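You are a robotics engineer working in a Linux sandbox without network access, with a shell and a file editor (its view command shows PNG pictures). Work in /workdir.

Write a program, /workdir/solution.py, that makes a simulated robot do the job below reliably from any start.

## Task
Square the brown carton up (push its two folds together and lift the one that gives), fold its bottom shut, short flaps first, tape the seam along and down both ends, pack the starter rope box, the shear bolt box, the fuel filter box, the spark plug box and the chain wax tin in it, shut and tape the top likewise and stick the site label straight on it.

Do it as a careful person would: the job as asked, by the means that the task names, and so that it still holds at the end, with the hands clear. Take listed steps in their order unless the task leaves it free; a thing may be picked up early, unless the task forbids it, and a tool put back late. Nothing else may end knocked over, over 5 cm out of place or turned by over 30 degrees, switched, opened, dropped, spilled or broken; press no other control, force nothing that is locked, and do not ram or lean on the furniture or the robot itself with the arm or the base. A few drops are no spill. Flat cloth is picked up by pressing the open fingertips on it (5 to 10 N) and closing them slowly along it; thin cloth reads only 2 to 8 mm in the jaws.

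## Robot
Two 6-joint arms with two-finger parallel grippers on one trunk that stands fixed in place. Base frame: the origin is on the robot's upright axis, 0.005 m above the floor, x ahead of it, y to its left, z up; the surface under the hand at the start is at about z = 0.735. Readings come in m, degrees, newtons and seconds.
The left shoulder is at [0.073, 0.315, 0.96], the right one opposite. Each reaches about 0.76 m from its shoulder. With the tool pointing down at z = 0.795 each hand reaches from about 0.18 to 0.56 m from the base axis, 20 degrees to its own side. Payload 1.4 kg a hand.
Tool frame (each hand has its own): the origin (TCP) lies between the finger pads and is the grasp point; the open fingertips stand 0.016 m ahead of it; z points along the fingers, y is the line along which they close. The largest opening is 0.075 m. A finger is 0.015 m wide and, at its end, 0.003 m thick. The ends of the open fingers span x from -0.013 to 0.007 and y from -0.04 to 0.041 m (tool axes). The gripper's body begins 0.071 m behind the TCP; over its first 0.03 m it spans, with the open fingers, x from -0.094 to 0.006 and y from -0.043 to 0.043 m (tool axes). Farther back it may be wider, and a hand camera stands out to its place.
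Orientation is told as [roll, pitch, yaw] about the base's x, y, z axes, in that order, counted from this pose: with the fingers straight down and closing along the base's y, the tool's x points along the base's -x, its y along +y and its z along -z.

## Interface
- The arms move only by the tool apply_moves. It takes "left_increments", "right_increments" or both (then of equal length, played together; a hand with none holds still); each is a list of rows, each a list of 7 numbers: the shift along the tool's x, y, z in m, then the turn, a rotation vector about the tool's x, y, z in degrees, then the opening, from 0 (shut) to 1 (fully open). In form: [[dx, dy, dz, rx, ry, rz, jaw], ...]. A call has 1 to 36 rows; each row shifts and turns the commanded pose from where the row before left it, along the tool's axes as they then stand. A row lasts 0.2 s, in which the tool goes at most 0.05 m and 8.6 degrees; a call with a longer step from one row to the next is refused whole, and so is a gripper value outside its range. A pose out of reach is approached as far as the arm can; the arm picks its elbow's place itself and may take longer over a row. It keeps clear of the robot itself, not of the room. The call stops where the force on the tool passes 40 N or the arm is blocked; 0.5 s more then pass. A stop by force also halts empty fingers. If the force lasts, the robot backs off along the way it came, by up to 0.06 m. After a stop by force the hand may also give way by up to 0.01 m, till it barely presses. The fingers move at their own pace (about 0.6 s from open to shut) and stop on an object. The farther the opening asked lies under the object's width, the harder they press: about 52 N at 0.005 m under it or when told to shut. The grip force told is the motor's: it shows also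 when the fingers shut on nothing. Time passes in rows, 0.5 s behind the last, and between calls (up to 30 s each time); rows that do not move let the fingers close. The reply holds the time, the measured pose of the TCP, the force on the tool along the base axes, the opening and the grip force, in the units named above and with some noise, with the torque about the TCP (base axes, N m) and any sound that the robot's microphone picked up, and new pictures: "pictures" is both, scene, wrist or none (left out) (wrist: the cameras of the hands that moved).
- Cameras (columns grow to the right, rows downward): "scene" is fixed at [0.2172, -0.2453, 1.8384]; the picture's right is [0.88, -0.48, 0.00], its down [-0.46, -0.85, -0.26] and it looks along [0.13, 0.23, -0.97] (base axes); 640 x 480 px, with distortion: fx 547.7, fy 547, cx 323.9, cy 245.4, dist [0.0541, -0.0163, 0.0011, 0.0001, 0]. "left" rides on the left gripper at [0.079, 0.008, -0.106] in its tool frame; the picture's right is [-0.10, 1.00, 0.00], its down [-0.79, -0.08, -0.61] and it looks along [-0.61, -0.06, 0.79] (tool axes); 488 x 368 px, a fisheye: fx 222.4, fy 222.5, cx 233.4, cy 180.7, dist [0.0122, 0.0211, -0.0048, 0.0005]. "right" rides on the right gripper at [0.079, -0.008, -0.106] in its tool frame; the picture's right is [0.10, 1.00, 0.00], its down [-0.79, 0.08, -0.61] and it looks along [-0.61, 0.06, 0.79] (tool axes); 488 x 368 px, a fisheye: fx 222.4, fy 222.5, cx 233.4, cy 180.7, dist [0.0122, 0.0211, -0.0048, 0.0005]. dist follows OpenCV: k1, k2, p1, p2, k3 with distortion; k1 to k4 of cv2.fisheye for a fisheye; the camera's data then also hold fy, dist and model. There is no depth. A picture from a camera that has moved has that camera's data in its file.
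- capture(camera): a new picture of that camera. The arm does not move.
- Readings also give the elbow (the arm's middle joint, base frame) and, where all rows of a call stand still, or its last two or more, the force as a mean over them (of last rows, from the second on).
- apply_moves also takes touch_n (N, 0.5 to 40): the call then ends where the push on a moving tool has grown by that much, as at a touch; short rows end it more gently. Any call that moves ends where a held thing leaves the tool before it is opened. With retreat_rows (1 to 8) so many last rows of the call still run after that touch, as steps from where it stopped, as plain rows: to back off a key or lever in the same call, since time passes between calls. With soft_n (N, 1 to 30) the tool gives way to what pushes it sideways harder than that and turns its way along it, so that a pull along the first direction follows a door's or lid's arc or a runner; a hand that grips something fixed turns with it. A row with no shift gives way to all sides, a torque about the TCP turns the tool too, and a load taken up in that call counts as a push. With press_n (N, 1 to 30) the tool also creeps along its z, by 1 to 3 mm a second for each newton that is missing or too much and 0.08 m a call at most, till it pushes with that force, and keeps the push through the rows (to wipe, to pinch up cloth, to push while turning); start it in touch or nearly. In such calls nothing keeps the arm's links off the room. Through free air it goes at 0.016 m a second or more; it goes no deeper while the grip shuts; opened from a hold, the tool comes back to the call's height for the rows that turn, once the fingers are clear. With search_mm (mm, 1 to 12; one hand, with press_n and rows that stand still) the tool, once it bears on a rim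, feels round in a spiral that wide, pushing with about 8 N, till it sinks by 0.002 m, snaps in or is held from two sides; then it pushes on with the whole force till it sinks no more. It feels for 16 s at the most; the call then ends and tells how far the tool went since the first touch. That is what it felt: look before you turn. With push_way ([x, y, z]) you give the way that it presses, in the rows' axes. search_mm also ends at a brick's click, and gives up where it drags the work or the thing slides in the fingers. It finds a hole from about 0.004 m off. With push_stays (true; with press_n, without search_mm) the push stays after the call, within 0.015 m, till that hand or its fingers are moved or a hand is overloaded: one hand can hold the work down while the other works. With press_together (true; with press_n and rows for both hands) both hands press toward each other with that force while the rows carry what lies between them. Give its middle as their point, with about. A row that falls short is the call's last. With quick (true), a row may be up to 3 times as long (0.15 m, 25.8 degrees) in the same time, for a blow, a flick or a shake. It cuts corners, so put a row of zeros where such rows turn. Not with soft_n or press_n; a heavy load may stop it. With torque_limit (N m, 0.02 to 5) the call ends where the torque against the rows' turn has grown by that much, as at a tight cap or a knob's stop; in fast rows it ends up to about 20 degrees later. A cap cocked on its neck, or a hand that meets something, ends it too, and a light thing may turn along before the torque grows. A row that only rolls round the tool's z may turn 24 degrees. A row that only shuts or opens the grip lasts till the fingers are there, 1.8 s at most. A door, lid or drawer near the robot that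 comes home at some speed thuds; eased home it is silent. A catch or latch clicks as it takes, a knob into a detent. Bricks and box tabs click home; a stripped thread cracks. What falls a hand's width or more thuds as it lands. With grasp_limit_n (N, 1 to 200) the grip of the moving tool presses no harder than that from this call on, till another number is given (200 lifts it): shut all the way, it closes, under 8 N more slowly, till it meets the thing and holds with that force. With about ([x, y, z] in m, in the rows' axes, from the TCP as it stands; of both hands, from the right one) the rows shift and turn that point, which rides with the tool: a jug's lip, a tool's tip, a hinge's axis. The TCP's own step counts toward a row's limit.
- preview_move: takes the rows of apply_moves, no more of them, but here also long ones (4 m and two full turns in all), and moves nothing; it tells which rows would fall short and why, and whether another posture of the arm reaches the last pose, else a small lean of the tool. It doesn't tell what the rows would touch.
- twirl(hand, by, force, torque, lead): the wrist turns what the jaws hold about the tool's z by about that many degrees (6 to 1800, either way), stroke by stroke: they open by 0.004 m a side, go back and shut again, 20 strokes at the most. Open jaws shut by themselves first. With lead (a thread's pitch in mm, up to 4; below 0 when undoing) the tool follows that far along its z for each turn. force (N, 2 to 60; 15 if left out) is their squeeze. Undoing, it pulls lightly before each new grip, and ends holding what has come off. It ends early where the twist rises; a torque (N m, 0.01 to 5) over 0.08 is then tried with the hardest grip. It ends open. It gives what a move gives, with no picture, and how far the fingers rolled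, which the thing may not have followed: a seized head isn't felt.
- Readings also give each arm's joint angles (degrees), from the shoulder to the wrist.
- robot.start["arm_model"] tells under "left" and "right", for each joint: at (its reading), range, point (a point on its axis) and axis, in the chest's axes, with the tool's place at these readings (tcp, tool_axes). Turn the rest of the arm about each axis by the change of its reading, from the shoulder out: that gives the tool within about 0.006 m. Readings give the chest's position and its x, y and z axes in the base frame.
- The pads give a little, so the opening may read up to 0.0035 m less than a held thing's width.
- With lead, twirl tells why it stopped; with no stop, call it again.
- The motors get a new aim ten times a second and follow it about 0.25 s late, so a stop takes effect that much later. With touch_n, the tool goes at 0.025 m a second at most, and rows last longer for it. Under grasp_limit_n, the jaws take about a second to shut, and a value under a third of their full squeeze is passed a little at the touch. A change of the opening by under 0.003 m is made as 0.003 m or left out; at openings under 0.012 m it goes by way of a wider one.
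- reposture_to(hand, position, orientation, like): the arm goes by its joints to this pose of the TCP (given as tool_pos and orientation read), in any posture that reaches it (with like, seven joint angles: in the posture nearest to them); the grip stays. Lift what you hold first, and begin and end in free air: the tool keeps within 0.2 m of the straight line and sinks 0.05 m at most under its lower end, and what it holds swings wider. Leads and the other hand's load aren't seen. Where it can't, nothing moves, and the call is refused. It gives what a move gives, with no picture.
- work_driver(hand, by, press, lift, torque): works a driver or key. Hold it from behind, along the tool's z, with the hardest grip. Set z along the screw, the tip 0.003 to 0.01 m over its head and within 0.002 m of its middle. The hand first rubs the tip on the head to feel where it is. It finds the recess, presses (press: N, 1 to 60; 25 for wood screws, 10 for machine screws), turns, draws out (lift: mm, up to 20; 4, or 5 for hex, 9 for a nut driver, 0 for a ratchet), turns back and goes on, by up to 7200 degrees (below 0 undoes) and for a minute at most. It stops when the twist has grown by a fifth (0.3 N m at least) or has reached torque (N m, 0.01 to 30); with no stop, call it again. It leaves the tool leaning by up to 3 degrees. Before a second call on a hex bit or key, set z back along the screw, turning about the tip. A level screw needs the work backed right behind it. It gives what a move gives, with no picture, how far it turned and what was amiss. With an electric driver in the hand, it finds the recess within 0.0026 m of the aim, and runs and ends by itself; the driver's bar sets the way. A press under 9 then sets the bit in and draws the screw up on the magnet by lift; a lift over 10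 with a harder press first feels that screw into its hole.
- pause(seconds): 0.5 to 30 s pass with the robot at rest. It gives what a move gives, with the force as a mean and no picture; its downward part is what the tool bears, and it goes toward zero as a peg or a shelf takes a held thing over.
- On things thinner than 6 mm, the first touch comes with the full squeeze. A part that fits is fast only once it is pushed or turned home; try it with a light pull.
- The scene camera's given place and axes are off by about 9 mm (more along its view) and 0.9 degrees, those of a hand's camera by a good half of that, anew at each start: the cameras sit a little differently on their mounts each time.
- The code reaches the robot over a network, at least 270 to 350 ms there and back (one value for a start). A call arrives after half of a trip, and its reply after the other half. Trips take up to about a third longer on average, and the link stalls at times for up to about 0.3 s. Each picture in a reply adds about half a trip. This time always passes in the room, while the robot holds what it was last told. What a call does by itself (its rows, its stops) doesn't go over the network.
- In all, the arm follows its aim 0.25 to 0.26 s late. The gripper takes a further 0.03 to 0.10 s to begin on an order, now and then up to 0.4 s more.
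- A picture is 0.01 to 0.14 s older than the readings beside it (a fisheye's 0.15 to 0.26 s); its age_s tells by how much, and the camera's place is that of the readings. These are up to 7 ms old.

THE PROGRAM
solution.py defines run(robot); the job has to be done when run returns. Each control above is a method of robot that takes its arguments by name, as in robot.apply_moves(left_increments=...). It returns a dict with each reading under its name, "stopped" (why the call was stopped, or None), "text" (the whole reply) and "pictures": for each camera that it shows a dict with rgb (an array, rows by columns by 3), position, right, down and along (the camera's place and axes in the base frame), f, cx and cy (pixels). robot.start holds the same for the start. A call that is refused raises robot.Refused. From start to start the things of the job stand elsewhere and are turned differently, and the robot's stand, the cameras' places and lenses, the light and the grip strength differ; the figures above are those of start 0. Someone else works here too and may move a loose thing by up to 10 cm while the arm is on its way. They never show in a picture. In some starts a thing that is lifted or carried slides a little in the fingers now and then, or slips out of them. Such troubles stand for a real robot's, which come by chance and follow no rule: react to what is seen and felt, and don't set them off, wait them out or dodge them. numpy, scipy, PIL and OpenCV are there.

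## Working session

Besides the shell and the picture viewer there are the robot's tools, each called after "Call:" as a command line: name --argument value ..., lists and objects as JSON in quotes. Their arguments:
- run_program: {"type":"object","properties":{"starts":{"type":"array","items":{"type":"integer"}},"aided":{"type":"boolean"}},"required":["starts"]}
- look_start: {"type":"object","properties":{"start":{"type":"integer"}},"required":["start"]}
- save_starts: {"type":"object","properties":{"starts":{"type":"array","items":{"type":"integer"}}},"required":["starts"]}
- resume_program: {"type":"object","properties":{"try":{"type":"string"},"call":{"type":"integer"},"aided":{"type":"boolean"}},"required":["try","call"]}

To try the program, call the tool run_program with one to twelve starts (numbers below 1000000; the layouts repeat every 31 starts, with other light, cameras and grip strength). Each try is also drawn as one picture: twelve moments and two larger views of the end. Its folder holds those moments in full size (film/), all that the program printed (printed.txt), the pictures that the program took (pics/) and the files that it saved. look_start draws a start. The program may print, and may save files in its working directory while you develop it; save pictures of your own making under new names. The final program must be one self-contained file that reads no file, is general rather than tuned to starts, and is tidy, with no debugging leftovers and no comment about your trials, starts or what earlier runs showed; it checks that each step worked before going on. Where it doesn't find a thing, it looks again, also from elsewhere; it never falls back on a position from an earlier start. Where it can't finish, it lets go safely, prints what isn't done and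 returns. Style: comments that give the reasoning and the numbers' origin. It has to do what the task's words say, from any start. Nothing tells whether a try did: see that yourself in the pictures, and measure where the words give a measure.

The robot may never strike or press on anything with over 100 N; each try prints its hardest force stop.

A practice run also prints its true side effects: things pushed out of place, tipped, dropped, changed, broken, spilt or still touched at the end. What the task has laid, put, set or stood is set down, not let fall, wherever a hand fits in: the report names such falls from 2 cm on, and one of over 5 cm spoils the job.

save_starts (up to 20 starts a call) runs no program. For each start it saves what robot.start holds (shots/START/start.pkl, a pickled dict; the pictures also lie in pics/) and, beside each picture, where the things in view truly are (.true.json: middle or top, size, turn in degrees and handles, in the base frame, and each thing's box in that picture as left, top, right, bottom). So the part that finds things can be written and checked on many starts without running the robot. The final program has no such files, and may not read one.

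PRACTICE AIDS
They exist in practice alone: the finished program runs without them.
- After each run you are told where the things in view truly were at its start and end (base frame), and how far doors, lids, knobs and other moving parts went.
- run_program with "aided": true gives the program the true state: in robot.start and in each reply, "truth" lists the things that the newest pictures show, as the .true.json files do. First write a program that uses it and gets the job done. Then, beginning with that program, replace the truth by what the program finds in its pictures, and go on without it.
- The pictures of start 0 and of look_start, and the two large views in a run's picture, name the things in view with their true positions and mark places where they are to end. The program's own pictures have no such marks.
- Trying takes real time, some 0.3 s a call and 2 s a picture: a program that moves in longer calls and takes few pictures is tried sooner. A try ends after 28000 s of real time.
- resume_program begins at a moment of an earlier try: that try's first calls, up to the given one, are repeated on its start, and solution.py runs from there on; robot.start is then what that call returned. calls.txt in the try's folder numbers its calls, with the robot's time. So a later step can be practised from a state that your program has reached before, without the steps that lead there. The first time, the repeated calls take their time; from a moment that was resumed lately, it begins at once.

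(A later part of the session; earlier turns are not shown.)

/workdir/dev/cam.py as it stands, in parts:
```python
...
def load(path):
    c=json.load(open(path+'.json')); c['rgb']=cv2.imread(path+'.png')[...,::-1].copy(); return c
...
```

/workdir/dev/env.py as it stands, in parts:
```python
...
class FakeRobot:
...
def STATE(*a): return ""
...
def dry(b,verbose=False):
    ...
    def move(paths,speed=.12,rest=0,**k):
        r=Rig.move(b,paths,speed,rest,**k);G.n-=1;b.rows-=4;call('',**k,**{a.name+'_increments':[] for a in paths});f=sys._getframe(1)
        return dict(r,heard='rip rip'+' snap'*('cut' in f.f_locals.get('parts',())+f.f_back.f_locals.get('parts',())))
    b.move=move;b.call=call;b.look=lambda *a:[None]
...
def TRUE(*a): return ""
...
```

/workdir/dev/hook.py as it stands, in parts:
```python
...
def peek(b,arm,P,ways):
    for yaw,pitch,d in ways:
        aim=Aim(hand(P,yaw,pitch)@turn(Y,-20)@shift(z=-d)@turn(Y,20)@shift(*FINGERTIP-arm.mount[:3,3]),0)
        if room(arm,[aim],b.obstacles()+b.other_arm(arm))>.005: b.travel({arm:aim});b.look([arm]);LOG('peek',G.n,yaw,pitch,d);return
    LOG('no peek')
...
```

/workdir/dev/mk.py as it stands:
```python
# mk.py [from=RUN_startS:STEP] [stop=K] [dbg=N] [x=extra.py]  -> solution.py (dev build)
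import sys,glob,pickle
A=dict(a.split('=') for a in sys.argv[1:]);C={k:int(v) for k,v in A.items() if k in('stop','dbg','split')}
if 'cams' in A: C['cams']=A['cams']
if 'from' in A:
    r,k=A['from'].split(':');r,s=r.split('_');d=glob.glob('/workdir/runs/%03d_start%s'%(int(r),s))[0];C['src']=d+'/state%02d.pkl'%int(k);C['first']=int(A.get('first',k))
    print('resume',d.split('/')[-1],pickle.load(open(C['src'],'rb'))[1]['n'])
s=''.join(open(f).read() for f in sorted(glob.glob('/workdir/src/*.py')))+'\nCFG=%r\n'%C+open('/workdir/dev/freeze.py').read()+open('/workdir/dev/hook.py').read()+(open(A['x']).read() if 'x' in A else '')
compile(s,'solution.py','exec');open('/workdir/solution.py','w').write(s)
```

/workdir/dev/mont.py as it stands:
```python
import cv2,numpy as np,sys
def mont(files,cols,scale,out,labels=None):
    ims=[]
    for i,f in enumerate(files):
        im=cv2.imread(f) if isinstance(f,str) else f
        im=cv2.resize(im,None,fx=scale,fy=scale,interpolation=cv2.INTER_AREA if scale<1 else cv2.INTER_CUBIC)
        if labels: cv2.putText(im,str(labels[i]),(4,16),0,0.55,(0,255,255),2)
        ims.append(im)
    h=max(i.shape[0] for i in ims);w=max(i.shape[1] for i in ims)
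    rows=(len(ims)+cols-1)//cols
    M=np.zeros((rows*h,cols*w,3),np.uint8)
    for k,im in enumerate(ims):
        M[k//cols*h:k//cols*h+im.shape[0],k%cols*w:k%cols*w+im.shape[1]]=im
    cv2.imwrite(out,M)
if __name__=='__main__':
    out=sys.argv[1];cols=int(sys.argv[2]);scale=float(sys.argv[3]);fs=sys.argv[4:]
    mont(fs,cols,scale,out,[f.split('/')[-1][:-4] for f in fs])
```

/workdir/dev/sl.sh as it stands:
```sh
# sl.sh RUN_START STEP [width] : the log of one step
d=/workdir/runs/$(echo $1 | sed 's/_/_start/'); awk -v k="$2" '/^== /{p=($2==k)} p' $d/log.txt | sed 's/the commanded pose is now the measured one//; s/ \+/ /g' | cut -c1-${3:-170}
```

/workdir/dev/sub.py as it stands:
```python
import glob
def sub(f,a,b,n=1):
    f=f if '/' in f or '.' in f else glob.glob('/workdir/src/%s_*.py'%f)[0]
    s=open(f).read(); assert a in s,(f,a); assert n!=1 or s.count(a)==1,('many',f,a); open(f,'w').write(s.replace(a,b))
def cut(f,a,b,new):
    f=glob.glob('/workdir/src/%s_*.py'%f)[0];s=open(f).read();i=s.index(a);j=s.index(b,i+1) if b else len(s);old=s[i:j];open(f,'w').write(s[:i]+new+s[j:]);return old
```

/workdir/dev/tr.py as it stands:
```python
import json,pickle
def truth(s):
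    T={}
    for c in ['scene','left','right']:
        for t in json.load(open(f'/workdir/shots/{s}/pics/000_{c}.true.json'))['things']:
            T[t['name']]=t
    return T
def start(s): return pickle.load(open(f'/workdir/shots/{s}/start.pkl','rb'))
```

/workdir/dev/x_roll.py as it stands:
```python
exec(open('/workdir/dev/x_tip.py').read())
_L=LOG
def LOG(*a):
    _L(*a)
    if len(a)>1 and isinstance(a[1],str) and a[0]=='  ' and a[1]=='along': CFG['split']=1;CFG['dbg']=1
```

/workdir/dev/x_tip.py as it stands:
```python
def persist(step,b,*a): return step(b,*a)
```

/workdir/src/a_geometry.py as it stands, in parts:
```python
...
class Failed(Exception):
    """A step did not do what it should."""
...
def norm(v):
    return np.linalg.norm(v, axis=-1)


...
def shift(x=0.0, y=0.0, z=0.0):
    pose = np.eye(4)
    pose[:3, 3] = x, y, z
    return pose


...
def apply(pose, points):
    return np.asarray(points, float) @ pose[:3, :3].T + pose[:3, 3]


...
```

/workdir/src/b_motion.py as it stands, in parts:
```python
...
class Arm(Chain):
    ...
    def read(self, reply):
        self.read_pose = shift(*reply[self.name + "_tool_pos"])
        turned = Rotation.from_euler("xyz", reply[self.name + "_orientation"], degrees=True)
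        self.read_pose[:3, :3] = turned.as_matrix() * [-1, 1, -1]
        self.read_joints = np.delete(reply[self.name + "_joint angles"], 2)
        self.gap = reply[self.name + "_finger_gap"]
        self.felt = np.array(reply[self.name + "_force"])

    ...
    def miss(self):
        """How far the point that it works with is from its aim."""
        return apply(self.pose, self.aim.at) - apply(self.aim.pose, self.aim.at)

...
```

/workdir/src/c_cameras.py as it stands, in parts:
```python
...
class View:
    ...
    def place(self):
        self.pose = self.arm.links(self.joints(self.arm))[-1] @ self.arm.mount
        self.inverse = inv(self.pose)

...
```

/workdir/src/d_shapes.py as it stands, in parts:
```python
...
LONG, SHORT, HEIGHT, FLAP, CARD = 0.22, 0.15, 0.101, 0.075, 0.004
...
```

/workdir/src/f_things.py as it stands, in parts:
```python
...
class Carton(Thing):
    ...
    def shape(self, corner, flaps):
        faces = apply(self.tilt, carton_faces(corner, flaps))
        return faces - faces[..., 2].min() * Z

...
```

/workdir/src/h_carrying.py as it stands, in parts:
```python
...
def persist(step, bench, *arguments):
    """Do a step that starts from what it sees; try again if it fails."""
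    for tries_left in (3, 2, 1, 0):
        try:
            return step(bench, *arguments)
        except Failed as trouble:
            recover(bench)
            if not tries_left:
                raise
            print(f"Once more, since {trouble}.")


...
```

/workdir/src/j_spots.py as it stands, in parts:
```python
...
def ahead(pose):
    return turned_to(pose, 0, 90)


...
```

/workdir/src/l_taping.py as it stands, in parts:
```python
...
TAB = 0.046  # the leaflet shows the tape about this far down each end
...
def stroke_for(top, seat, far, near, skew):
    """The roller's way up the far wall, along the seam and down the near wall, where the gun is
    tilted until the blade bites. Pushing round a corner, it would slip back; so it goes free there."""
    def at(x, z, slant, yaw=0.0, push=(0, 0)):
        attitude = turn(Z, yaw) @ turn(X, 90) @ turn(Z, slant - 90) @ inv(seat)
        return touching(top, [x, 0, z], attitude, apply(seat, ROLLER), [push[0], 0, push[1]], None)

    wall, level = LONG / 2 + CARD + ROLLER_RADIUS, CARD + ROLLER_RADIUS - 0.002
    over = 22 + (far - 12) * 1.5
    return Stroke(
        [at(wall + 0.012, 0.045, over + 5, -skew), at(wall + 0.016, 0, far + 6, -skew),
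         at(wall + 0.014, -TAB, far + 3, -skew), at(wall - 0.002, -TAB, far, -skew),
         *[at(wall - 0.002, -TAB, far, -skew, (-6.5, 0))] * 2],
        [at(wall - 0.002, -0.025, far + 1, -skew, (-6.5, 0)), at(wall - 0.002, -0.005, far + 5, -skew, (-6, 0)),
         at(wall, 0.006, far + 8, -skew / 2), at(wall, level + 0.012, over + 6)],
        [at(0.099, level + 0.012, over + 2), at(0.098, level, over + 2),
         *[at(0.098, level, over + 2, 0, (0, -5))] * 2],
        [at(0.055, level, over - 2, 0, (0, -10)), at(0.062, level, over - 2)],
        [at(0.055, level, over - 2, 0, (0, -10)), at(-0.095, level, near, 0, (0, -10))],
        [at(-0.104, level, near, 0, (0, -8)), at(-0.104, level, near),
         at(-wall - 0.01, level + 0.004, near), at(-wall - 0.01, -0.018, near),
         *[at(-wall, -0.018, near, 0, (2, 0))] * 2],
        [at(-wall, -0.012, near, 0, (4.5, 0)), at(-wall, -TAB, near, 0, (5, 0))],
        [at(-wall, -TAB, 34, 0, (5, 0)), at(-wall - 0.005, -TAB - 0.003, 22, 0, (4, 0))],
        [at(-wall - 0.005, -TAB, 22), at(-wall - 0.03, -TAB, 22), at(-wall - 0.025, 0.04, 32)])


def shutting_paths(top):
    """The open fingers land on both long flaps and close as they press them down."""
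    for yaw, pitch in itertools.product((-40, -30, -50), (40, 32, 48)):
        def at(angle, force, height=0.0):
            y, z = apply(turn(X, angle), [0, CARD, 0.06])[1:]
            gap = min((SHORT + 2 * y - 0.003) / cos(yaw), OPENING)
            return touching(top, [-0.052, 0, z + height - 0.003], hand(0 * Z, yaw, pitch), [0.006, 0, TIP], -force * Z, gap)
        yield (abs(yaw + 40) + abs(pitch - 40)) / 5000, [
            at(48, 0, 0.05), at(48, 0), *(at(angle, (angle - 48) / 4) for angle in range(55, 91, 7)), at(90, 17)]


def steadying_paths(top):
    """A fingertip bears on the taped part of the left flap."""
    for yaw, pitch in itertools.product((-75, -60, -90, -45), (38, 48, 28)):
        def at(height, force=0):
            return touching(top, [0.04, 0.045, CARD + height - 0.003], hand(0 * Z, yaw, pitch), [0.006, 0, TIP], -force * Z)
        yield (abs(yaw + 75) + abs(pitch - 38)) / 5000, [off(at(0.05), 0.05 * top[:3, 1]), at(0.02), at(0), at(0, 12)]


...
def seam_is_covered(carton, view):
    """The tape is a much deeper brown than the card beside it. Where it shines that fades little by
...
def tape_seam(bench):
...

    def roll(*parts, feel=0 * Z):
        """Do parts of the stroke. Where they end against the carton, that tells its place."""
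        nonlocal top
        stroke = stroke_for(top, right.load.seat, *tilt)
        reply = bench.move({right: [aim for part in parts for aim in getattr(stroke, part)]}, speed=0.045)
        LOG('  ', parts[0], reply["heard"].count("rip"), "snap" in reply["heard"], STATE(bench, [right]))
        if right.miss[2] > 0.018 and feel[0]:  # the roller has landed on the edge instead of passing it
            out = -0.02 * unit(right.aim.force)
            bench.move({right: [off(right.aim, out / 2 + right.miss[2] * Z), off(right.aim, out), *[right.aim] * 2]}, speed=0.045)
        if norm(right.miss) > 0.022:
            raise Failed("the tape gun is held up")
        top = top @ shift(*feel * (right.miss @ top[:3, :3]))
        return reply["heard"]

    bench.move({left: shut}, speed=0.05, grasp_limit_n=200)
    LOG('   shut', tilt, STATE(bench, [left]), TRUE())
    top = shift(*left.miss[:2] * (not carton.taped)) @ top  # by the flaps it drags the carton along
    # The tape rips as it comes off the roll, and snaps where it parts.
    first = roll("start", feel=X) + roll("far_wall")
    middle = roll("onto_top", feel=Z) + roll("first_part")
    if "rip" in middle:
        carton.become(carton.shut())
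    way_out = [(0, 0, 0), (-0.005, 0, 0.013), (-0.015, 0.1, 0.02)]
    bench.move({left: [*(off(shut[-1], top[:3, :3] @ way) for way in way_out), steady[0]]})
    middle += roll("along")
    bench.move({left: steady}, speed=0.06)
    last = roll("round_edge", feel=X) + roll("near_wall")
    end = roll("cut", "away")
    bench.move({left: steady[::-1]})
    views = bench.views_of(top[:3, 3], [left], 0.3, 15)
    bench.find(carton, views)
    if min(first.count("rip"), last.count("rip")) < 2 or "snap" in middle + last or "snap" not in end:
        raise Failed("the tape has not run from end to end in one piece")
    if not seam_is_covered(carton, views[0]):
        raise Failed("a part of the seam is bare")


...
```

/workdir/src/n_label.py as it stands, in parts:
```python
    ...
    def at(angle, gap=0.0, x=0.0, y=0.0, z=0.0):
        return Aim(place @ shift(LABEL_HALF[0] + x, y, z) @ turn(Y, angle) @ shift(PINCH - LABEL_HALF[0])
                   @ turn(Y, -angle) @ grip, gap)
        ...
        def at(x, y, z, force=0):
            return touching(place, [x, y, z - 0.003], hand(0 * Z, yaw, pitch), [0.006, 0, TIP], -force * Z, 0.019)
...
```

View /workdir/v/a.png

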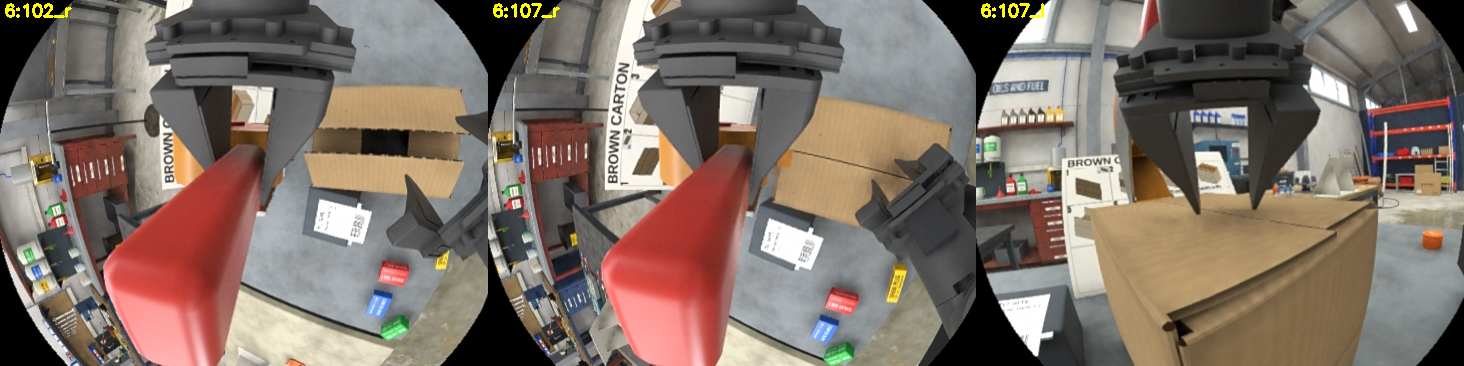

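```bash
cd /workdir && cat > /tmp/e.py <<'EOF'
exec(open('/workdir/dev/sub.py').read())
sub('l','''[at(0.099, level + 0.012, over + 2), at(0.098, level, over + 2),
         *[at(0.098, level, over + 2, 0, (0, -5))] * 2]''','''[at(0.087, level + 0.012, over + 2), at(0.086, level, over + 2),
         *[at(0.086, level, over + 2, 0, (0, -5))] * 2]''')
EOF
python3 /tmp/e.py; python3 dev/mk.py from=117_6:5 stop=6 dbg=0 x=dev/x_roll.py
```

```text
resume 117_start6 94
```

Call:
resume_program --try "117_start6" --call 94 --aided true

```text
start 6: the program ran to its end; ended at 479 s after 48 calls; force stops 0; side effects: sp carton front bottom is still touched; sp gun is still touched; picture: runs/119_start6/film.png
truly, at the start (base frame, m): brown carton middle [0.339, -0.128, 0.748], turned -89.0 degrees; starter rope box middle [0.447, 0.28, 0.758], turned 78.0 degrees; brown carton inside top [0.294, -0.128, 0.825], turned -89.0 degrees; shear bolt box middle [0.419, 0.166, 0.761], turned -9.0 degrees; fuel filter box middle [0.389, 0.079, 0.765], turned -55.0 degrees; spark plug box middle [0.301, 0.1, 0.759], turned -90.0 degrees; chain wax tin middle [0.166, -0.647, 0.764], turned -74.0 degrees; site label middle [0.542, -0.002, 0.821], turned -105.0 degrees; brown carton back wall middle [0.341, -0.277, 0.757], turned to 178.0 degrees (shut 90.0, open 0.0); brown carton back top flap middle [0.429, -0.276, 0.757], turned to 0.0 degrees (shut 90.0, open 0.0); brown carton back bottom flap middle [0.252, -0.278, 0.757], turned to 0.0 degrees (shut 90.0, open 0.0); brown carton front top flap middle [0.428, -0.127, 0.748], turned to 0.0 degrees (shut 90.0, open 0.0); brown carton left wall middle [0.339, -0.092, 0.754], turned to 2.0 degrees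 (shut 90.0, open 0.0); brown carton front bottom flap middle [0.25, -0.129, 0.748], turned to 0.0 degrees (shut 90.0, open 0.0); brown carton left top flap middle [0.423, -0.092, 0.754], turned to 0.0 degrees (shut 90.0, open 0.0); brown carton left bottom flap middle [0.254, -0.093, 0.754], turned to 0.0 degrees (shut 90.0, open 0.0)
truly, at the end (base frame, m): brown carton middle [0.461, -0.101, 0.873], turned 174.0 degrees; starter rope box middle [0.447, 0.28, 0.758], turned 78.0 degrees; brown carton inside top [0.453, -0.177, 0.917], turned 174.0 degrees; shear bolt box middle [0.419, 0.166, 0.761], turned -9.0 degrees; fuel filter box middle [0.387, 0.367, 0.765], turned 47.0 degrees; spark plug box middle [0.301, 0.1, 0.759], turned -90.0 degrees; chain wax tin middle [0.166, -0.647, 0.764], turned -74.0 degrees; site label middle [0.542, -0.002, 0.821], turned -105.0 degrees; brown carton front bottom flap middle [0.457, -0.139, 0.923], turned to 90.5 degrees (shut 90.0, open 0.0); red tape gun middle [0.256, -0.151, 1.033], turned -10.0 degrees; brown carton left bottom flap middle [0.529, -0.187, 0.915], turned to 96.7 degrees (shut 90.0, open 0.0); brown carton back bottom flap middle [0.455, -0.216, 0.923], turned to 90.4 degrees (shut 90.0, open 0.0); brown carton right bottom flap middle [0.383, -0.168, 0.915], turned to 96.1 degrees (shut 90.0, open 0.0); brown carton left wall middle [0.567, -0.19, 0.873], turned to 92.4 degrees (shut 90.0, open 0.0); brown carton back wall middle [0.451, -0.254, 0.873], turned to 87.6 degrees (shut 90.0, open 0.0); brown carton front top flap middle [0.461, -0.104, 0.784], turned to 4.8 degrees (shut 90.0, open 0.0)
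truly, parts that move: brown carton back wall turns from 90 (shut) to 0 (open) degrees: 178 at the start, 87.6 to 178 on the way, 87.6 at the end; brown carton back top flap turns from 90 (shut) to 0 (open) degrees: 0 at the start, 0 to 0.7 on the way, 0 at the end; brown carton back bottom flap turns from 90 (shut) to 0 (open) degrees: 0 at the start, 0 to 90.5 on the way, 90.4 at the end; brown carton front top flap turns from 90 (shut) to 0 (open) degrees: 0 at the start, 0 to 6.9 on the way, 4.8 at the end; brown carton left wall turns from 90 (shut) to 0 (open) degrees: 2 at the start, 2 to 92.4 on the way, 92.4 at the end; brown carton front bottom flap turns from 90 (shut) to 0 (open) degrees: 0 at the start, 0 to 90.5 on the way, 90.5 at the end; brown carton left top flap turns from 90 (shut) to 0 (open) degrees: 0 at the start, 0 to 0.9 on the way, 0.9 at the end; brown carton left bottom flap turns from 90 (shut) to 0 (open) degrees: 0 at the start, 0 to 96.8 on the way, 96.7 at the end
FAIL the tape gun is held up
```

```bash
cd /workdir && sh dev/sl.sh 119_6 5 | sed 's/[a-z]bf=[0-9]* //g' | tail -n +5
```

```text
 gauge #102 tape gun [ 0.477 -3.566 1.366] 0.8262 261 [1.203 1.207 0.503]
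 shut (12, 43, 8) |l e[ 0 -3 1] 1d F[ 1 -1 18] g34 brown=[0.45, -0.098] 170
 start 1 False |r e[ 2 -1 1] 0d F[ 8 -1 -3] g21
 far_wall 1 False |r e[-1 0 -2] 1d F[ 4 -2 -2] g21
 onto_top 1 False |r e[-1 3 0] 1d F[0 0 3] g21
 first_part 1 False |r e[1 0 9] 1d F[-4 1 -7] g21
 along 4 False |r e[ 3 -3 1] 1d F[ 2 -3 7] g21
 > 1/4 #111 t=433 |l e[ 0 -1 2] 0d F[-4 3 -2] g0 |r e[ 3 -3 1] 1d F[1 0 6] g21 brown=[0.436, -0.097] 168
 > 2/4 #113 t=436 |l e[0 0 2] 0d F[-5 5 -1] g0 |r e[ 3 -3 1] 1d F[2 0 7] g21 brown=[0.436, -0.097] 168
 > 3/4 #115 t=439 |l e[0 0 2] 0d F[0 1 1] g0 |r e[ 3 -3 1] 1d F[1 0 7] g21 brown=[0.436, -0.097] 168
 > 4/4 #117 t=442 |l e[ 0 -1 0] 0d F[-2 1 12] g0 |r e[ 3 -3 1] 1d F[ 1 -1 6] g21 lw=92 brown=[0.436, -0.097] 168
 > 1/6 #119 t=445 |l e[ 0 -1 0] 0d F[-2 2 12] g0 |r e[ 5 -3 2] 1d F[ 2 -1 4] g21 lw=92 brown=[0.436, -0.097] 168
 > 2/6 #121 t=448 |l e[ 0 -1 0] 0d F[-3 2 12] g0 |r e[2 0 4] 1d F[-1 1 -6] g21 lw=92 brown=[0.436, -0.097] 168
 > 3/6 #123 t=451 |l e[ 0 -1 0] 0d F[-3 2 12] g0 |r e[0 2 4] 1d F[ 0 -1 -3] g21 lw=92 brown=[0.436, -0.097] 168
 > 4/6 #125 t=454 |l e[0 0 0] 0d F[-2 1 13] g0 |r e[-2 16 23] 4d F[-2 -3 2] g21 ftf=6 lw=92 brown=[0.438, -0.09] 168
 > 5/6 #127 t=457 |l e[0 0 0] 0d F[-2 2 12] g0 |r e[-3 23 23] 5d F[-6 2 -2] g21 ftf=6 lw=92 brown=[0.444, -0.091] 169
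 > 6/6 #129 t=460 |l e[0 0 0] 0d F[-2 2 13] g0 |r e[-3 23 23] 5d F[-6 2 -1] g21 ftf=6 lw=92 brown=[0.444, -0.091] 169
 round_edge 2 False |r e[-3 23 23] 5d F[-6 2 -1] g21
 > 1/4 #131 t=462 |l e[0 0 0] 0d F[-3 1 13] g0 |r e[-3 6 3] 1d F[ 2 -1 -6] g21 ftf=5 lw=92 brown=[0.444, -0.093] 169
 > 2/4 #133 t=465 |l e[0 0 0] 0d F[-2 1 13] g0 |r e[-3 1 1] 0d F[ 0 -1 -2] g21 ftf=5 lw=92 brown=[0.444, -0.093] 169
 > 3/4 #135 t=469 |l e[0 0 0] 0d F[-2 2 13] g0 |r e[-13 0 -9] 3d F[-3 0 -4] g21 ftf=5 lw=92 brown=[0.444, -0.095] 170
 > 4/4 #137 t=471 |l e[0 0 0] 0d F[-3 2 14] g0 |r e[-13 0 -9] 3d F[-4 0 -5] g21 ftf=5 lw=92 brown=[0.444, -0.095] 170
 > 1/2 #139 t=474 |l e[0 0 0] 0d F[-2 1 12] g0 |r e[ 3 -6 -2] 1d F[-3 0 -7] g21 ftf=4 lw=92 brown=[0.445, -0.102] 173
 > 2/2 #141 t=477 |l e[0 0 0] 0d F[-2 3 12] g0 |r e[19 -5 22] 5d F[-3 -1 -2] g21 ftf=4 lw=92 brown=[0.461, -0.101] 174
 near_wall 2 False |r e[19 -5 22] 5d F[-3 -1 -2] g21
 FAILED #141 the tape gun is held up
roll:2290 <- tape_seam:2306 <- persist:1 <- run:2637
 > fail #142 t=479 |l e[0 0 0] 0d F[-3 1 12] g0 |r e[19 -5 22] 5d F[-4 0 -3] g21 ftf=4 lw=92 brown=[0.461, -0.101] 174
```

```bash
cd /workdir && cat dev/pv.py; cat > /tmp/t.py <<'EOF'
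import pickle,cv2,numpy as np
d='/workdir/runs/119_start6/views/'
R=[]
for c,box in(('left',(100,0,488,291)),('right',(180,60,488,291))):
    R.append(np.hstack([cv2.resize(pickle.load(open(d+'%d_%s.pkl'%(n,c),'rb'))['rgb'][::-1,::-1,::-1][box[1]:box[3],box[0]:box[2]],(440,330)) for n in(125,137,139,141)]))
cv2.imwrite('/workdir/v/a.png',np.vstack(R))
EOF
python3 /tmp/t.py; python3 -c "
import cv2
a=cv2.imread('/workdir/runs/119_start6/film.png');print(a.shape);cv2.imwrite('/workdir/v/b.png',a[-a.shape[1]*3//8:])"
```

```text
# pv.py size RUN_START:n[lrs],n.. ... : chosen pictures of several runs -> v/a.png
import sys;exec(open('/workdir/dev/env.py').read())
S=int(sys.argv[1]);ims=[];lab=[]
for a in sys.argv[2:]:
    run,ns=a.split(':');d=glob.glob('/workdir/runs/%03d_start%s'%tuple(map(int,run.split('_'))))[0]
    for n in ns.split(','):
        c=n.lstrip('0123456789') or 'lrs'
        for f in sorted(glob.glob(d+'/views/%03d_[%s]*.pkl'%(int(n.rstrip('lrs')),c))):
            im=pickle.load(open(f,'rb'))['rgb'][...,::-1];ims.append(cv2.resize(np.ascontiguousarray(im if 'scene' in f else im[::-1,::-1]),(S,S*3//4),interpolation=cv2.INTER_AREA));lab.append(run.split('_')[1]+':'+os.path.basename(f)[:5])
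mont(ims,min(len(ims),1560//S),1,'/workdir/v/a.png',lab)
(1000, 1280, 3)
```

View /workdir/v/a.png

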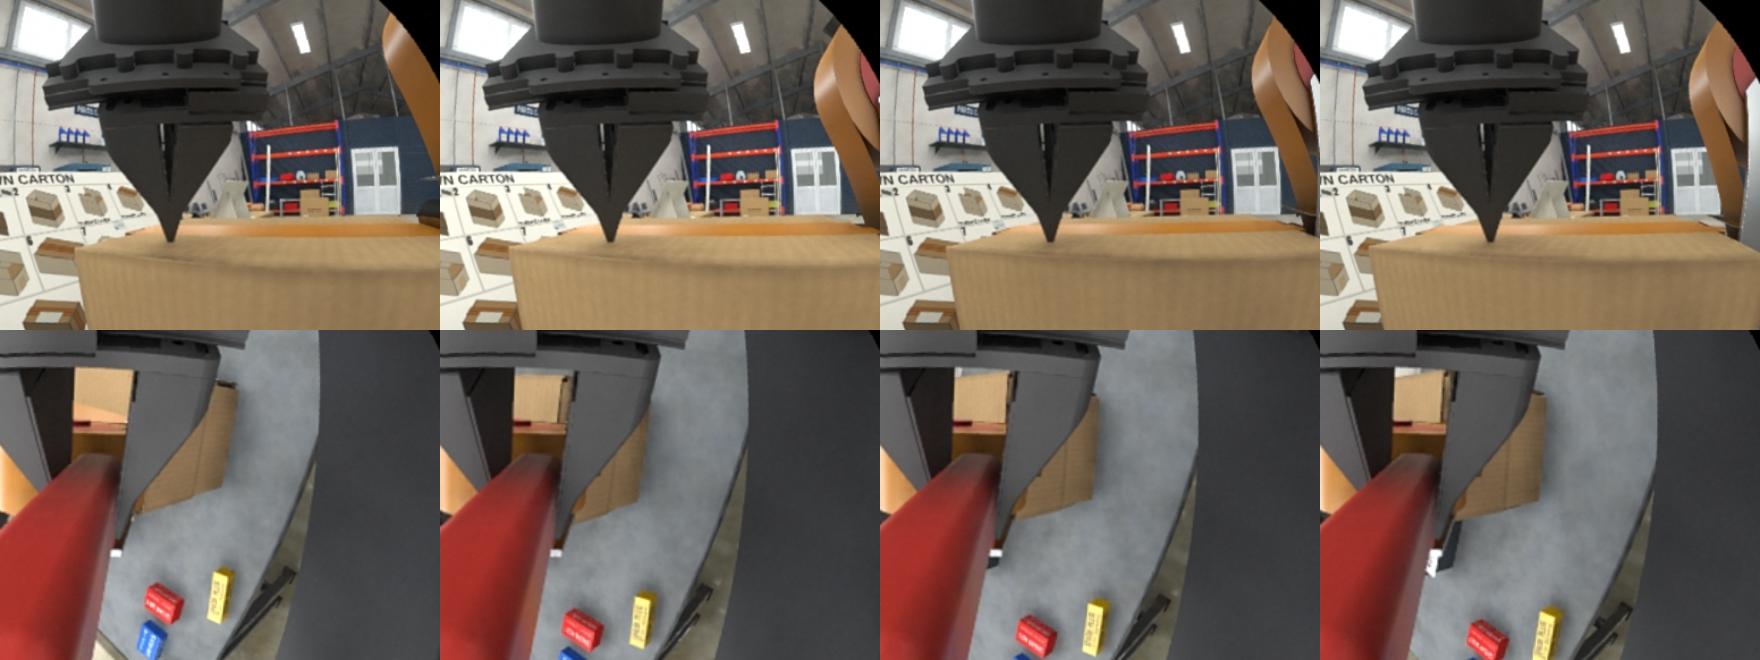

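View /workdir/v/b.png

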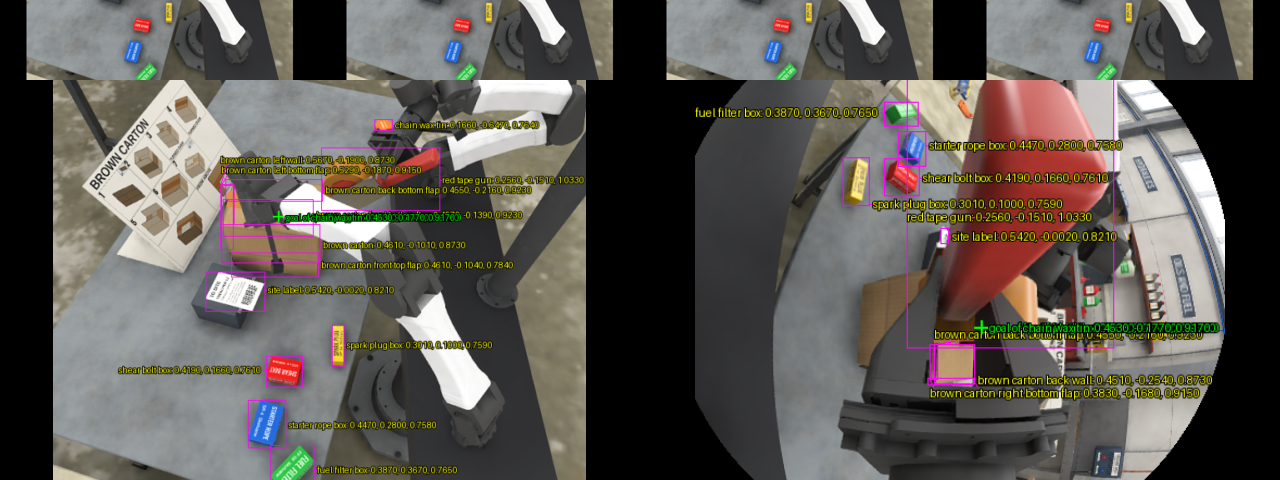

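```bash
cd /workdir && cat > /tmp/e.py <<'EOF'
exec(open('/workdir/dev/sub.py').read())
sub('l','''        [at(-wall, -0.012, near, 0, (4.5, 0)), at(-wall, -TAB, near, 0, (5, 0))],
''','''        [at(-wall, -0.012, near, 0, (4.5, 0)), at(-wall, -0.024, near, 0, (4, -2)),
         at(-wall, -TAB - 0.004, near, 0, (4, -3)), *[at(-wall, -TAB, near, 0, (5, 0))] * 2],
''')
sub('l','''    tilted until the blade bites. Pushing round a corner, it would slip back; so it goes free there."""''',
'''    tilted until the blade bites. Pushing round a corner, it would slip back; so it goes free there.
    The tape takes some 5 N to unwind, which holds the roller back by up to 2 cm."""''')
sub('l',"at(90, 17)]","at(90, 20)]")
sub('l',"[0.04, 0.045, CARD + height - 0.003]","[0.025, 0.045, CARD + height - 0.003]")
sub('l',"at(0.02), at(0), at(0, 12)]","at(0.02), at(0), at(0, 20)]")
cut('l','    def roll(','    bench.move({left: shut}','''    def roll(part, feel=0 * Z, dodge=0.0):
        """Do a part of the stroke. Where it ends against the carton, that tells its place. If the
        roller has met an edge, the part is done again a little aside."""
        nonlocal top
        heard = bench.move({right: getattr(stroke_for(top, right.load.seat, *tilt), part)}, speed=0.045)["heard"]
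        LOG('  ', part, heard.count("rip"), "snap" in heard, STATE(bench, [right]), TRUE()[-28:])
        if dodge and abs(right.miss[2]) > 0.015:
            top = top @ shift(dodge)
            return heard + roll(part, feel)
        if norm(right.miss) > 0.04:
            raise Failed("the tape gun is held up")
        top = top @ shift(*feel * (right.miss @ top[:3, :3]))
        return heard

''')
sub('l','roll("start", feel=X)','roll("start", X, 0.012)')
sub('l','roll("onto_top", feel=Z)','roll("onto_top", Z, -0.012)')
sub('l','''roll("round_edge", feel=X) + roll("near_wall")
''','''roll("round_edge", X, -0.012) + roll("near_wall", X)
    tab = TAB - right.miss[2]
''')
sub('l','''    if not seam_is_covered(carton, views[0]):''','''    if tab < 0.03 or not seam_is_covered(carton, views[0]):''')
sub('h','for tries_left in (3, 2, 1, 0):','for tries_left in range(5, -1, -1):')
EOF
python3 /tmp/e.py; python3 dev/mk.py from=117_6:5 stop=6 dbg=0 x=dev/x_tip.py; ls dev/x_*; for s in "117_9 1" "117_5 1"; do sh dev/sl.sh $s 200 | head -14; done
```

```text
resume 117_start6 94
dev/x_a.py
dev/x_b.py
dev/x_grip.py
dev/x_gun.py
dev/x_mu.py
dev/x_pic.py
dev/x_poke.py
dev/x_probe.py
dev/x_roll.py
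dev/x_self.py
dev/x_sq.py
dev/x_sq2.py
dev/x_survey.py
dev/x_tip.py
dev/x_tip2.py
== 1 square the carton up #18 t=48 cpu=12
 slide [ 0. 0. -0.]
 park tape gun
 fit #20 tape gun [ 0.481 -0.385] [-12] m0.78 579 d[1 0 0] 
 take tape gun |r e[-3 2 -2] 0d F[-1 0 1] g21
 down |r e[-1 0 1] 0d F[0 0 0] g21
 fit #27 tape gun [ 0.367 -0.526] [-72] m0.73 485 d[ 3 -2 0] 
 fit #29 carton [ 0.449 -0.146] [-66 1 0 0 1 -1] m0.97 973 d[-1 2 0] brown=[0.425, -0.078] -67
 !! #35 {'stopped': 'stopped in row 1 (right hand): the force on the tool passed its limit at 40 N (the readings are from after the stop); '} |l e[-3 3 -2] 1d F[-1 4 3] g0 |r e[-13 10 -9] 3d F[ 0 -2 0
 FAILED #37 a move ended early (stopped in row 1 (right hand): the force on the tool passed its limit at 40 N (the readings are from after the stop); )
 slide [0. 0. 0.]
 fit #41 carton [ 0.436 -0.122] [-68 7 0 1 2 0] m0.97 940 d[-13 24 -1] lw=8 brown=[0.413, -0.054] -68
 fit #43 carton [ 0.436 -0.121] [-67 7 0 1 2 2] m0.91 865 d[0 1 0] lw=8 brown=[0.413, -0.054] -68
gave True 11 |l e[-5 2 -4] 1d F[-6 9 12] g0 |r e[-22 23 -7] 7d F[ 3 -6 3] g70
== 1 square the carton up #18 t=48 cpu=12
 slide [-0. 0. -0.]
 park spark plug box
 fit #20 spark plug box [0.31 0.376] [39] m1.00 394 d[1 1 0] 
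 take spark plug box |l e[0 2 1] 0d F[0 0 1] g0
 FAILED #23 the grasp missed the spark plug box
 fit #27 spark plug box NO [0.31 0.376] [39] m0.00 431 d[0 0 0] 
 fit #27 spark plug box NO [0.31 0.376] [39] m0.00 431 d[0 0 0] 
 fit #27 spark plug box [0.308 0.424] [19] m1.00 256 d[ -2 48 -19] 
 FAILED #27 the spark plug box is not where the hands expect it
 fit #31 spark plug box [0.307 0.426] [20] m1.00 394 d[-1 1 1] 
 take spark plug box |l e[-2 -1 -2] 0d F[0 1 2] g25
 down |l e[-1 0 0] 0d F[ 0 -1 2] g25
 fit #38 spark plug box [0.393 0.546] [72] m1.00 373 d[0 1 0] 
```

Call:
resume_program --try "117_start6" --call 94 --aided true

```text
start 6: the program ran to its end; ended at 447 s after 20 calls; force stops 0; side effects: sp carton front bottom is still touched; sp gun is still touched; picture: runs/120_start6/film.png
truly, at the start (base frame, m): brown carton middle [0.339, -0.128, 0.748], turned -89.0 degrees; starter rope box middle [0.447, 0.28, 0.758], turned 78.0 degrees; brown carton inside top [0.294, -0.128, 0.825], turned -89.0 degrees; shear bolt box middle [0.419, 0.166, 0.761], turned -9.0 degrees; fuel filter box middle [0.389, 0.079, 0.765], turned -55.0 degrees; spark plug box middle [0.301, 0.1, 0.759], turned -90.0 degrees; chain wax tin middle [0.166, -0.647, 0.764], turned -74.0 degrees; site label middle [0.542, -0.002, 0.821], turned -105.0 degrees; brown carton back wall middle [0.341, -0.277, 0.757], turned to 178.0 degrees (shut 90.0, open 0.0); brown carton back top flap middle [0.429, -0.276, 0.757], turned to 0.0 degrees (shut 90.0, open 0.0); brown carton back bottom flap middle [0.252, -0.278, 0.757], turned to 0.0 degrees (shut 90.0, open 0.0); brown carton front top flap middle [0.428, -0.127, 0.748], turned to 0.0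 degrees (shut 90.0, open 0.0); brown carton left wall middle [0.339, -0.092, 0.754], turned to 2.0 degrees (shut 90.0, open 0.0); brown carton front bottom flap middle [0.25, -0.129, 0.748], turned to 0.0 degrees (shut 90.0, open 0.0); brown carton left top flap middle [0.423, -0.092, 0.754], turned to 0.0 degrees (shut 90.0, open 0.0); brown carton left bottom flap middle [0.254, -0.093, 0.754], turned to 0.0 degrees (shut 90.0, open 0.0)
truly, at the end (base frame, m): brown carton middle [0.451, -0.094, 0.872], turned 170.0 degrees; starter rope box middle [0.447, 0.28, 0.758], turned 78.0 degrees; brown carton inside top [0.437, -0.169, 0.917], turned 170.0 degrees; shear bolt box middle [0.419, 0.166, 0.761], turned -9.0 degrees; fuel filter box middle [0.387, 0.367, 0.765], turned 47.0 degrees; spark plug box middle [0.301, 0.1, 0.759], turned -90.0 degrees; chain wax tin middle [0.166, -0.647, 0.764], turned -74.0 degrees; site label middle [0.542, -0.002, 0.821], turned -105.0 degrees; brown carton front bottom flap middle [0.444, -0.131, 0.923], turned to 90.5 degrees (shut 90.0, open 0.0); red tape gun middle [0.302, -0.153, 1.029], turned -6.0 degrees; brown carton left bottom flap middle [0.513, -0.184, 0.915], turned to 96.8 degrees (shut 90.0, open 0.0); brown carton back bottom flap middle [0.437, -0.208, 0.923], turned to 90.4 degrees (shut 90.0, open 0.0); brown carton right bottom flap middle [0.368, -0.155, 0.915], turned to 96.1 degrees (shut 90.0, open 0.0); brown carton left wall middle [0.551, -0.189, 0.873], turned to 92.4 degrees (shut 90.0, open 0.0); brown carton back wall middle [0.43, -0.246, 0.873], turned to 87.6 degrees (shut 90.0, open 0.0); brown carton right wall middle [0.33, -0.15, 0.873], turned to 92.4 degrees (shut 90.0, open 0.0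)
truly, parts that move: brown carton back wall turns from 90 (shut) to 0 (open) degrees: 178 at the start, 87.6 to 178 on the way, 87.6 at the end; brown carton back top flap turns from 90 (shut) to 0 (open) degrees: 0 at the start, 0 to 0.7 on the way, 0.7 at the end; brown carton back bottom flap turns from 90 (shut) to 0 (open) degrees: 0 at the start, 0 to 90.5 on the way, 90.4 at the end; brown carton front top flap turns from 90 (shut) to 0 (open) degrees: 0 at the start, 0 to 6 on the way, 6 at the end; brown carton left wall turns from 90 (shut) to 0 (open) degrees: 2 at the start, 2 to 92.4 on the way, 92.4 at the end; brown carton front bottom flap turns from 90 (shut) to 0 (open) degrees: 0 at the start, 0 to 90.5 on the way, 90.5 at the end; brown carton left top flap turns from 90 (shut) to 0 (open) degrees: 0 at the start, 0 to 0 on the way, 0 at the end; brown carton left bottom flap turns from 90 (shut) to 0 (open) degrees: 0 at the start, 0 to 96.8 on the way, 96.8 at the end
FAIL ufunc 'multiply' did not contain a loop with signature matching types (dtype('<U4'), dtype('float64')) -> None
```

```bash
cd /workdir && sh dev/sl.sh 120_6 5 | sed 's/[a-z]bf=[0-9]* //g' | tail -n +5
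```

```text
 gauge #102 tape gun [ 0.099 -3.698 1.36 ] 0.7997 262.5 [1.296 1.258 0.508]
 shut (12, 43, 8) |l e[-1 -2 4] 1d F[ 1 0 21] g34 brown=[0.45, -0.099] 170
 start 1 False |r e[ 2 -1 0] 1d F[ 5 -1 -4] g21 =96 brown=[0.45, -0.099] 170
 far_wall 1 False |r e[-1 0 -2] 1d F[ 0 1 -4] g21 =96 brown=[0.45, -0.099] 170
 onto_top 1 False |r e[-3 3 -1] 1d F[-1 0 5] g21 =96 brown=[0.45, -0.099] 170
 first_part 1 False |r e[ 3 0 11] 2d F[ 0 0 -4] g21 =96 brown=[0.45, -0.099] 170
 along 4 False |r e[ 3 -3 1] 1d F[2 0 6] g21 =96 brown=[0.45, -0.099] 170
 round_edge 1 False |r e[-6 0 -2] 2d F[-6 2 -2] g21 =96 brown=[0.45, -0.099] 170
 near_wall 0 False |r e[-2 -9 -7] 2d F[-5 2 -8] g21 =96 brown=[0.45, -0.099] 170
 cut 0 True |r e[0 3 5] 1d F[-7 3 -5] g21 96 brown=[0.451, -0.094] 170
Traceback (most recent call last):
 File "solution.py", line 2640, in run
 LOG('== %d %s #%d t=%.0f cpu=%.0f'%(k,name,G.n,G.t,time.process_time()));persist(step,b,*ar)
 ~~~~~~~^^^^^^^^^^^^
 File "solution.py", line 2656, in persist
 def persist(step,b,*a): return step(b,*a)
 ~~~~^^^^^^
 File "solution.py", line 2310, in tape_seam
 end = roll("cut", "away")
 File "solution.py", line 2293, in roll
 top = top @ shift(*feel * (right.miss @ top[:3, :3]))
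 ~~~~~^~~~~~~~~~~~~~~~~~~~~~~~~~~~
numpy._core._exceptions._UFuncNoLoopError: ufunc 'multiply' did not contain a loop with signature matching types (dtype('<U4'), dtype('float64')) -> None

 > fail #114 t=446 |l e[ 0 -1 0] 0d F[-2 1 20] g0 |r e[-1 3 5] 1d F[-7 2 -4] g21 lw=92 brown=[0.451, -0.094] 170
```

```bash
cd /workdir && python3 - <<'EOF'
exec(open('/workdir/dev/sub.py').read())
sub('l','roll("cut", "away")','roll("cut") + roll("away")')
sub('/workdir/dev/env.py',"('cut' in f.f_locals.get('parts',())+f.f_back.f_locals.get('parts',()))","('cut' in (f.f_locals.get('part'),f.f_back.f_locals.get('part')))")
open('/workdir/dev/x_ends.py','w').write('''
def persist(step,b,*a):
    with contextlib.suppress(Failed): step(b,*a)
def extra(b):
    t=ahead(b.carton.top)
    peek(b,b.left,apply(t,[-.114,0,-.02]),[(y,p,d) for y in(-45,-55,-62) for p in(40,30,50,20) for d in(.25,.2)])
    peek(b,b.left,apply(t,[.114,0,-.02]),[(y,p,d) for y in(-130,-120,-112) for p in(30,20,40,10,0) for d in(.25,.2)])
''')
EOF
python3 dev/mk.py from=117_6:5 stop=6 dbg=0 x=dev/x_ends.py; grep -h -E '^   (start|far_wall|onto_top|first_part|along|round_edge|near_wall|cut) ' runs/11[17]_*/log.txt | awk '{printf "%s%s",$2,($1=="cut"?"\n":" ")}' | sort | uniq -c
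```

```text
resume 117_start6 94
      1 1 1 1 1 1 1 1 1 1 1 1 1 1 1 1 1 1 1 1 1 5 2 1 1
      1 1 1 1 1 1 1 1 1 4 1 1 0
      1 1 1 1 1 1 4 1 1 0
      4 1 1 1 1 4 1 1 0
      1 1 1 1 1 4 1 1 1
      1 1 1 1 1 4 1 1 1 2 1 2 5 2 0 1 1 1 5 1 2 0
      3 1 1 1 1 4 2 1 0
      1 1 1 1 1 5 0 2 0
      1 1 1 1 1 5 1 1 1
      1 1 1 1 1 5 1 1 1 1 0 1 1 1 1 1 4 1 1 1
      1 1 1 1 1 5 1 2 0
```

Call:
resume_program --try "117_start6" --call 94

```text
start 6: the program ran to its end; ended at 463 s after 25 calls; force stops 0; side effects: sp gun is still touched; picture: runs/121_start6/film.png
truly, at the start (base frame, m): brown carton middle [0.339, -0.128, 0.748], turned -89.0 degrees; starter rope box middle [0.447, 0.28, 0.758], turned 78.0 degrees; brown carton inside top [0.294, -0.128, 0.825], turned -89.0 degrees; shear bolt box middle [0.419, 0.166, 0.761], turned -9.0 degrees; fuel filter box middle [0.389, 0.079, 0.765], turned -55.0 degrees; spark plug box middle [0.301, 0.1, 0.759], turned -90.0 degrees; chain wax tin middle [0.166, -0.647, 0.764], turned -74.0 degrees; site label middle [0.542, -0.002, 0.821], turned -105.0 degrees; brown carton back wall middle [0.341, -0.277, 0.757], turned to 178.0 degrees (shut 90.0, open 0.0); brown carton back top flap middle [0.429, -0.276, 0.757], turned to 0.0 degrees (shut 90.0, open 0.0); brown carton back bottom flap middle [0.252, -0.278, 0.757], turned to 0.0 degrees (shut 90.0, open 0.0); brown carton front top flap middle [0.428, -0.127, 0.748], turned to 0.0 degrees (shut 90.0, open 0.0); brown carton left wall middle [0.339, -0.092, 0.754], turned to 2.0 degrees (shut 90.0, open 0.0); brown carton front bottom flap middle [0.25, -0.129, 0.748], turned to 0.0 degrees (shut 90.0, open 0.0); brown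 carton left top flap middle [0.423, -0.092, 0.754], turned to 0.0 degrees (shut 90.0, open 0.0); brown carton left bottom flap middle [0.254, -0.093, 0.754], turned to 0.0 degrees (shut 90.0, open 0.0)
truly, at the end (base frame, m): brown carton middle [0.449, -0.098, 0.873], turned 170.0 degrees; starter rope box middle [0.447, 0.28, 0.758], turned 78.0 degrees; brown carton inside top [0.436, -0.173, 0.917], turned 170.0 degrees; shear bolt box middle [0.419, 0.166, 0.761], turned -9.0 degrees; fuel filter box middle [0.387, 0.367, 0.765], turned 47.0 degrees; spark plug box middle [0.301, 0.1, 0.759], turned -90.0 degrees; chain wax tin middle [0.166, -0.647, 0.764], turned -74.0 degrees; site label middle [0.542, -0.002, 0.821], turned -105.0 degrees; red tape gun middle [0.255, -0.15, 1.111], turned -8.0 degrees; brown carton right bottom flap middle [0.366, -0.159, 0.915], turned to 96.2 degrees (shut 90.0, open 0.0); brown carton right wall middle [0.329, -0.154, 0.873], turned to 92.4 degrees (shut 90.0, open 0.0); brown carton front bottom flap middle [0.443, -0.135, 0.923], turned to 90.5 degrees (shut 90.0, open 0.0); brown carton right top flap middle [0.329, -0.154, 0.788], turned to -0.0 degrees (shut 90.0, open 0.0); brown carton back bottom flap middle [0.435, -0.212, 0.923], turned to 90.4 degrees (shut 90.0, open 0.0); brown carton front top flap middle [0.449, -0.099, 0.784], turned to 2.0 degrees (shut 90.0, open 0.0); brown carton left bottom flap middle [0.511, -0.189, 0.915], turned to 96.8 degrees (shut 90.0, open 0.0)
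truly, parts that move: brown carton back wall turns from 90 (shut) to 0 (open) degrees: 178 at the start, 87.6 to 178 on the way, 87.6 at the end; brown carton back top flap turns from 90 (shut) to 0 (open) degrees: 0 at the start, 0 to 0.7 on the way, 0.7 at the end; brown carton back bottom flap turns from 90 (shut) to 0 (open) degrees: 0 at the start, 0 to 90.5 on the way, 90.4 at the end; brown carton front top flap turns from 90 (shut) to 0 (open) degrees: 0 at the start, 0 to 6.2 on the way, 2 at the end; brown carton left wall turns from 90 (shut) to 0 (open) degrees: 2 at the start, 2 to 2 on the way, 2 at the end; brown carton front bottom flap turns from 90 (shut) to 0 (open) degrees: 0 at the start, 0 to 90.5 on the way, 90.5 at the end; brown carton left top flap turns from 90 (shut) to 0 (open) degrees: 0 at the start, 0 to 0 on the way, 0 at the end; brown carton left bottom flap turns from 90 (shut) to 0 (open) degrees: 0 at the start, 0 to 96.8 on the way, 96.8 at the end
```

```bash
cd /workdir && sh dev/sl.sh 121_6 5 | sed 's/[a-z]bf=[0-9]* //g' | tail -n +5; python3 dev/pv.py 700 121_6:$(grep peek runs/121_start6/log.txt | awk '$1=="peek"{printf "%sl,",$2}' | sed 's/,$//')
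```

```text
 gauge #102 tape gun [-0.062 -3.024 1.352] 0.7011 235.8 [1.309 1.387 0.599]
 shut (12, 43, 8) |l e[ 0 -2 4] 1d F[ 1 0 23] g34 
 start 1 False |r e[1 0 0] 0d F[ 5 0 -4] g21 
 far_wall 1 False |r e[-1 0 -3] 1d F[ 5 -1 -2] g21 
 onto_top 1 False |r e[-3 3 -1] 1d F[2 0 5] g21 
 first_part 1 False |r e[ 2 0 10] 2d F[-6 2 -6] g21 
 along 4 False |r e[ 3 -3 1] 1d F[1 1 6] g21 
 round_edge 0 False |r e[-7 1 -1] 2d F[-4 1 -2] g21 
 near_wall 1 False |r e[-1 -8 -7] 2d F[-5 3 -7] g21 
 cut 0 True |r e[0 3 5] 1d F[-8 3 -5] g21 
 away 0 False |r e[0 0 2] 0d F[ 0 -1 -6] g21 
 fit #117 carton [ 0.431 -0.176] [170 90 90 90 90 90] m0.62 483 d[-7 -5 -4] 
 FAILED #117 the tape has not run from end to end in one piece
peek 119 -55 50 0.25
no peek
```

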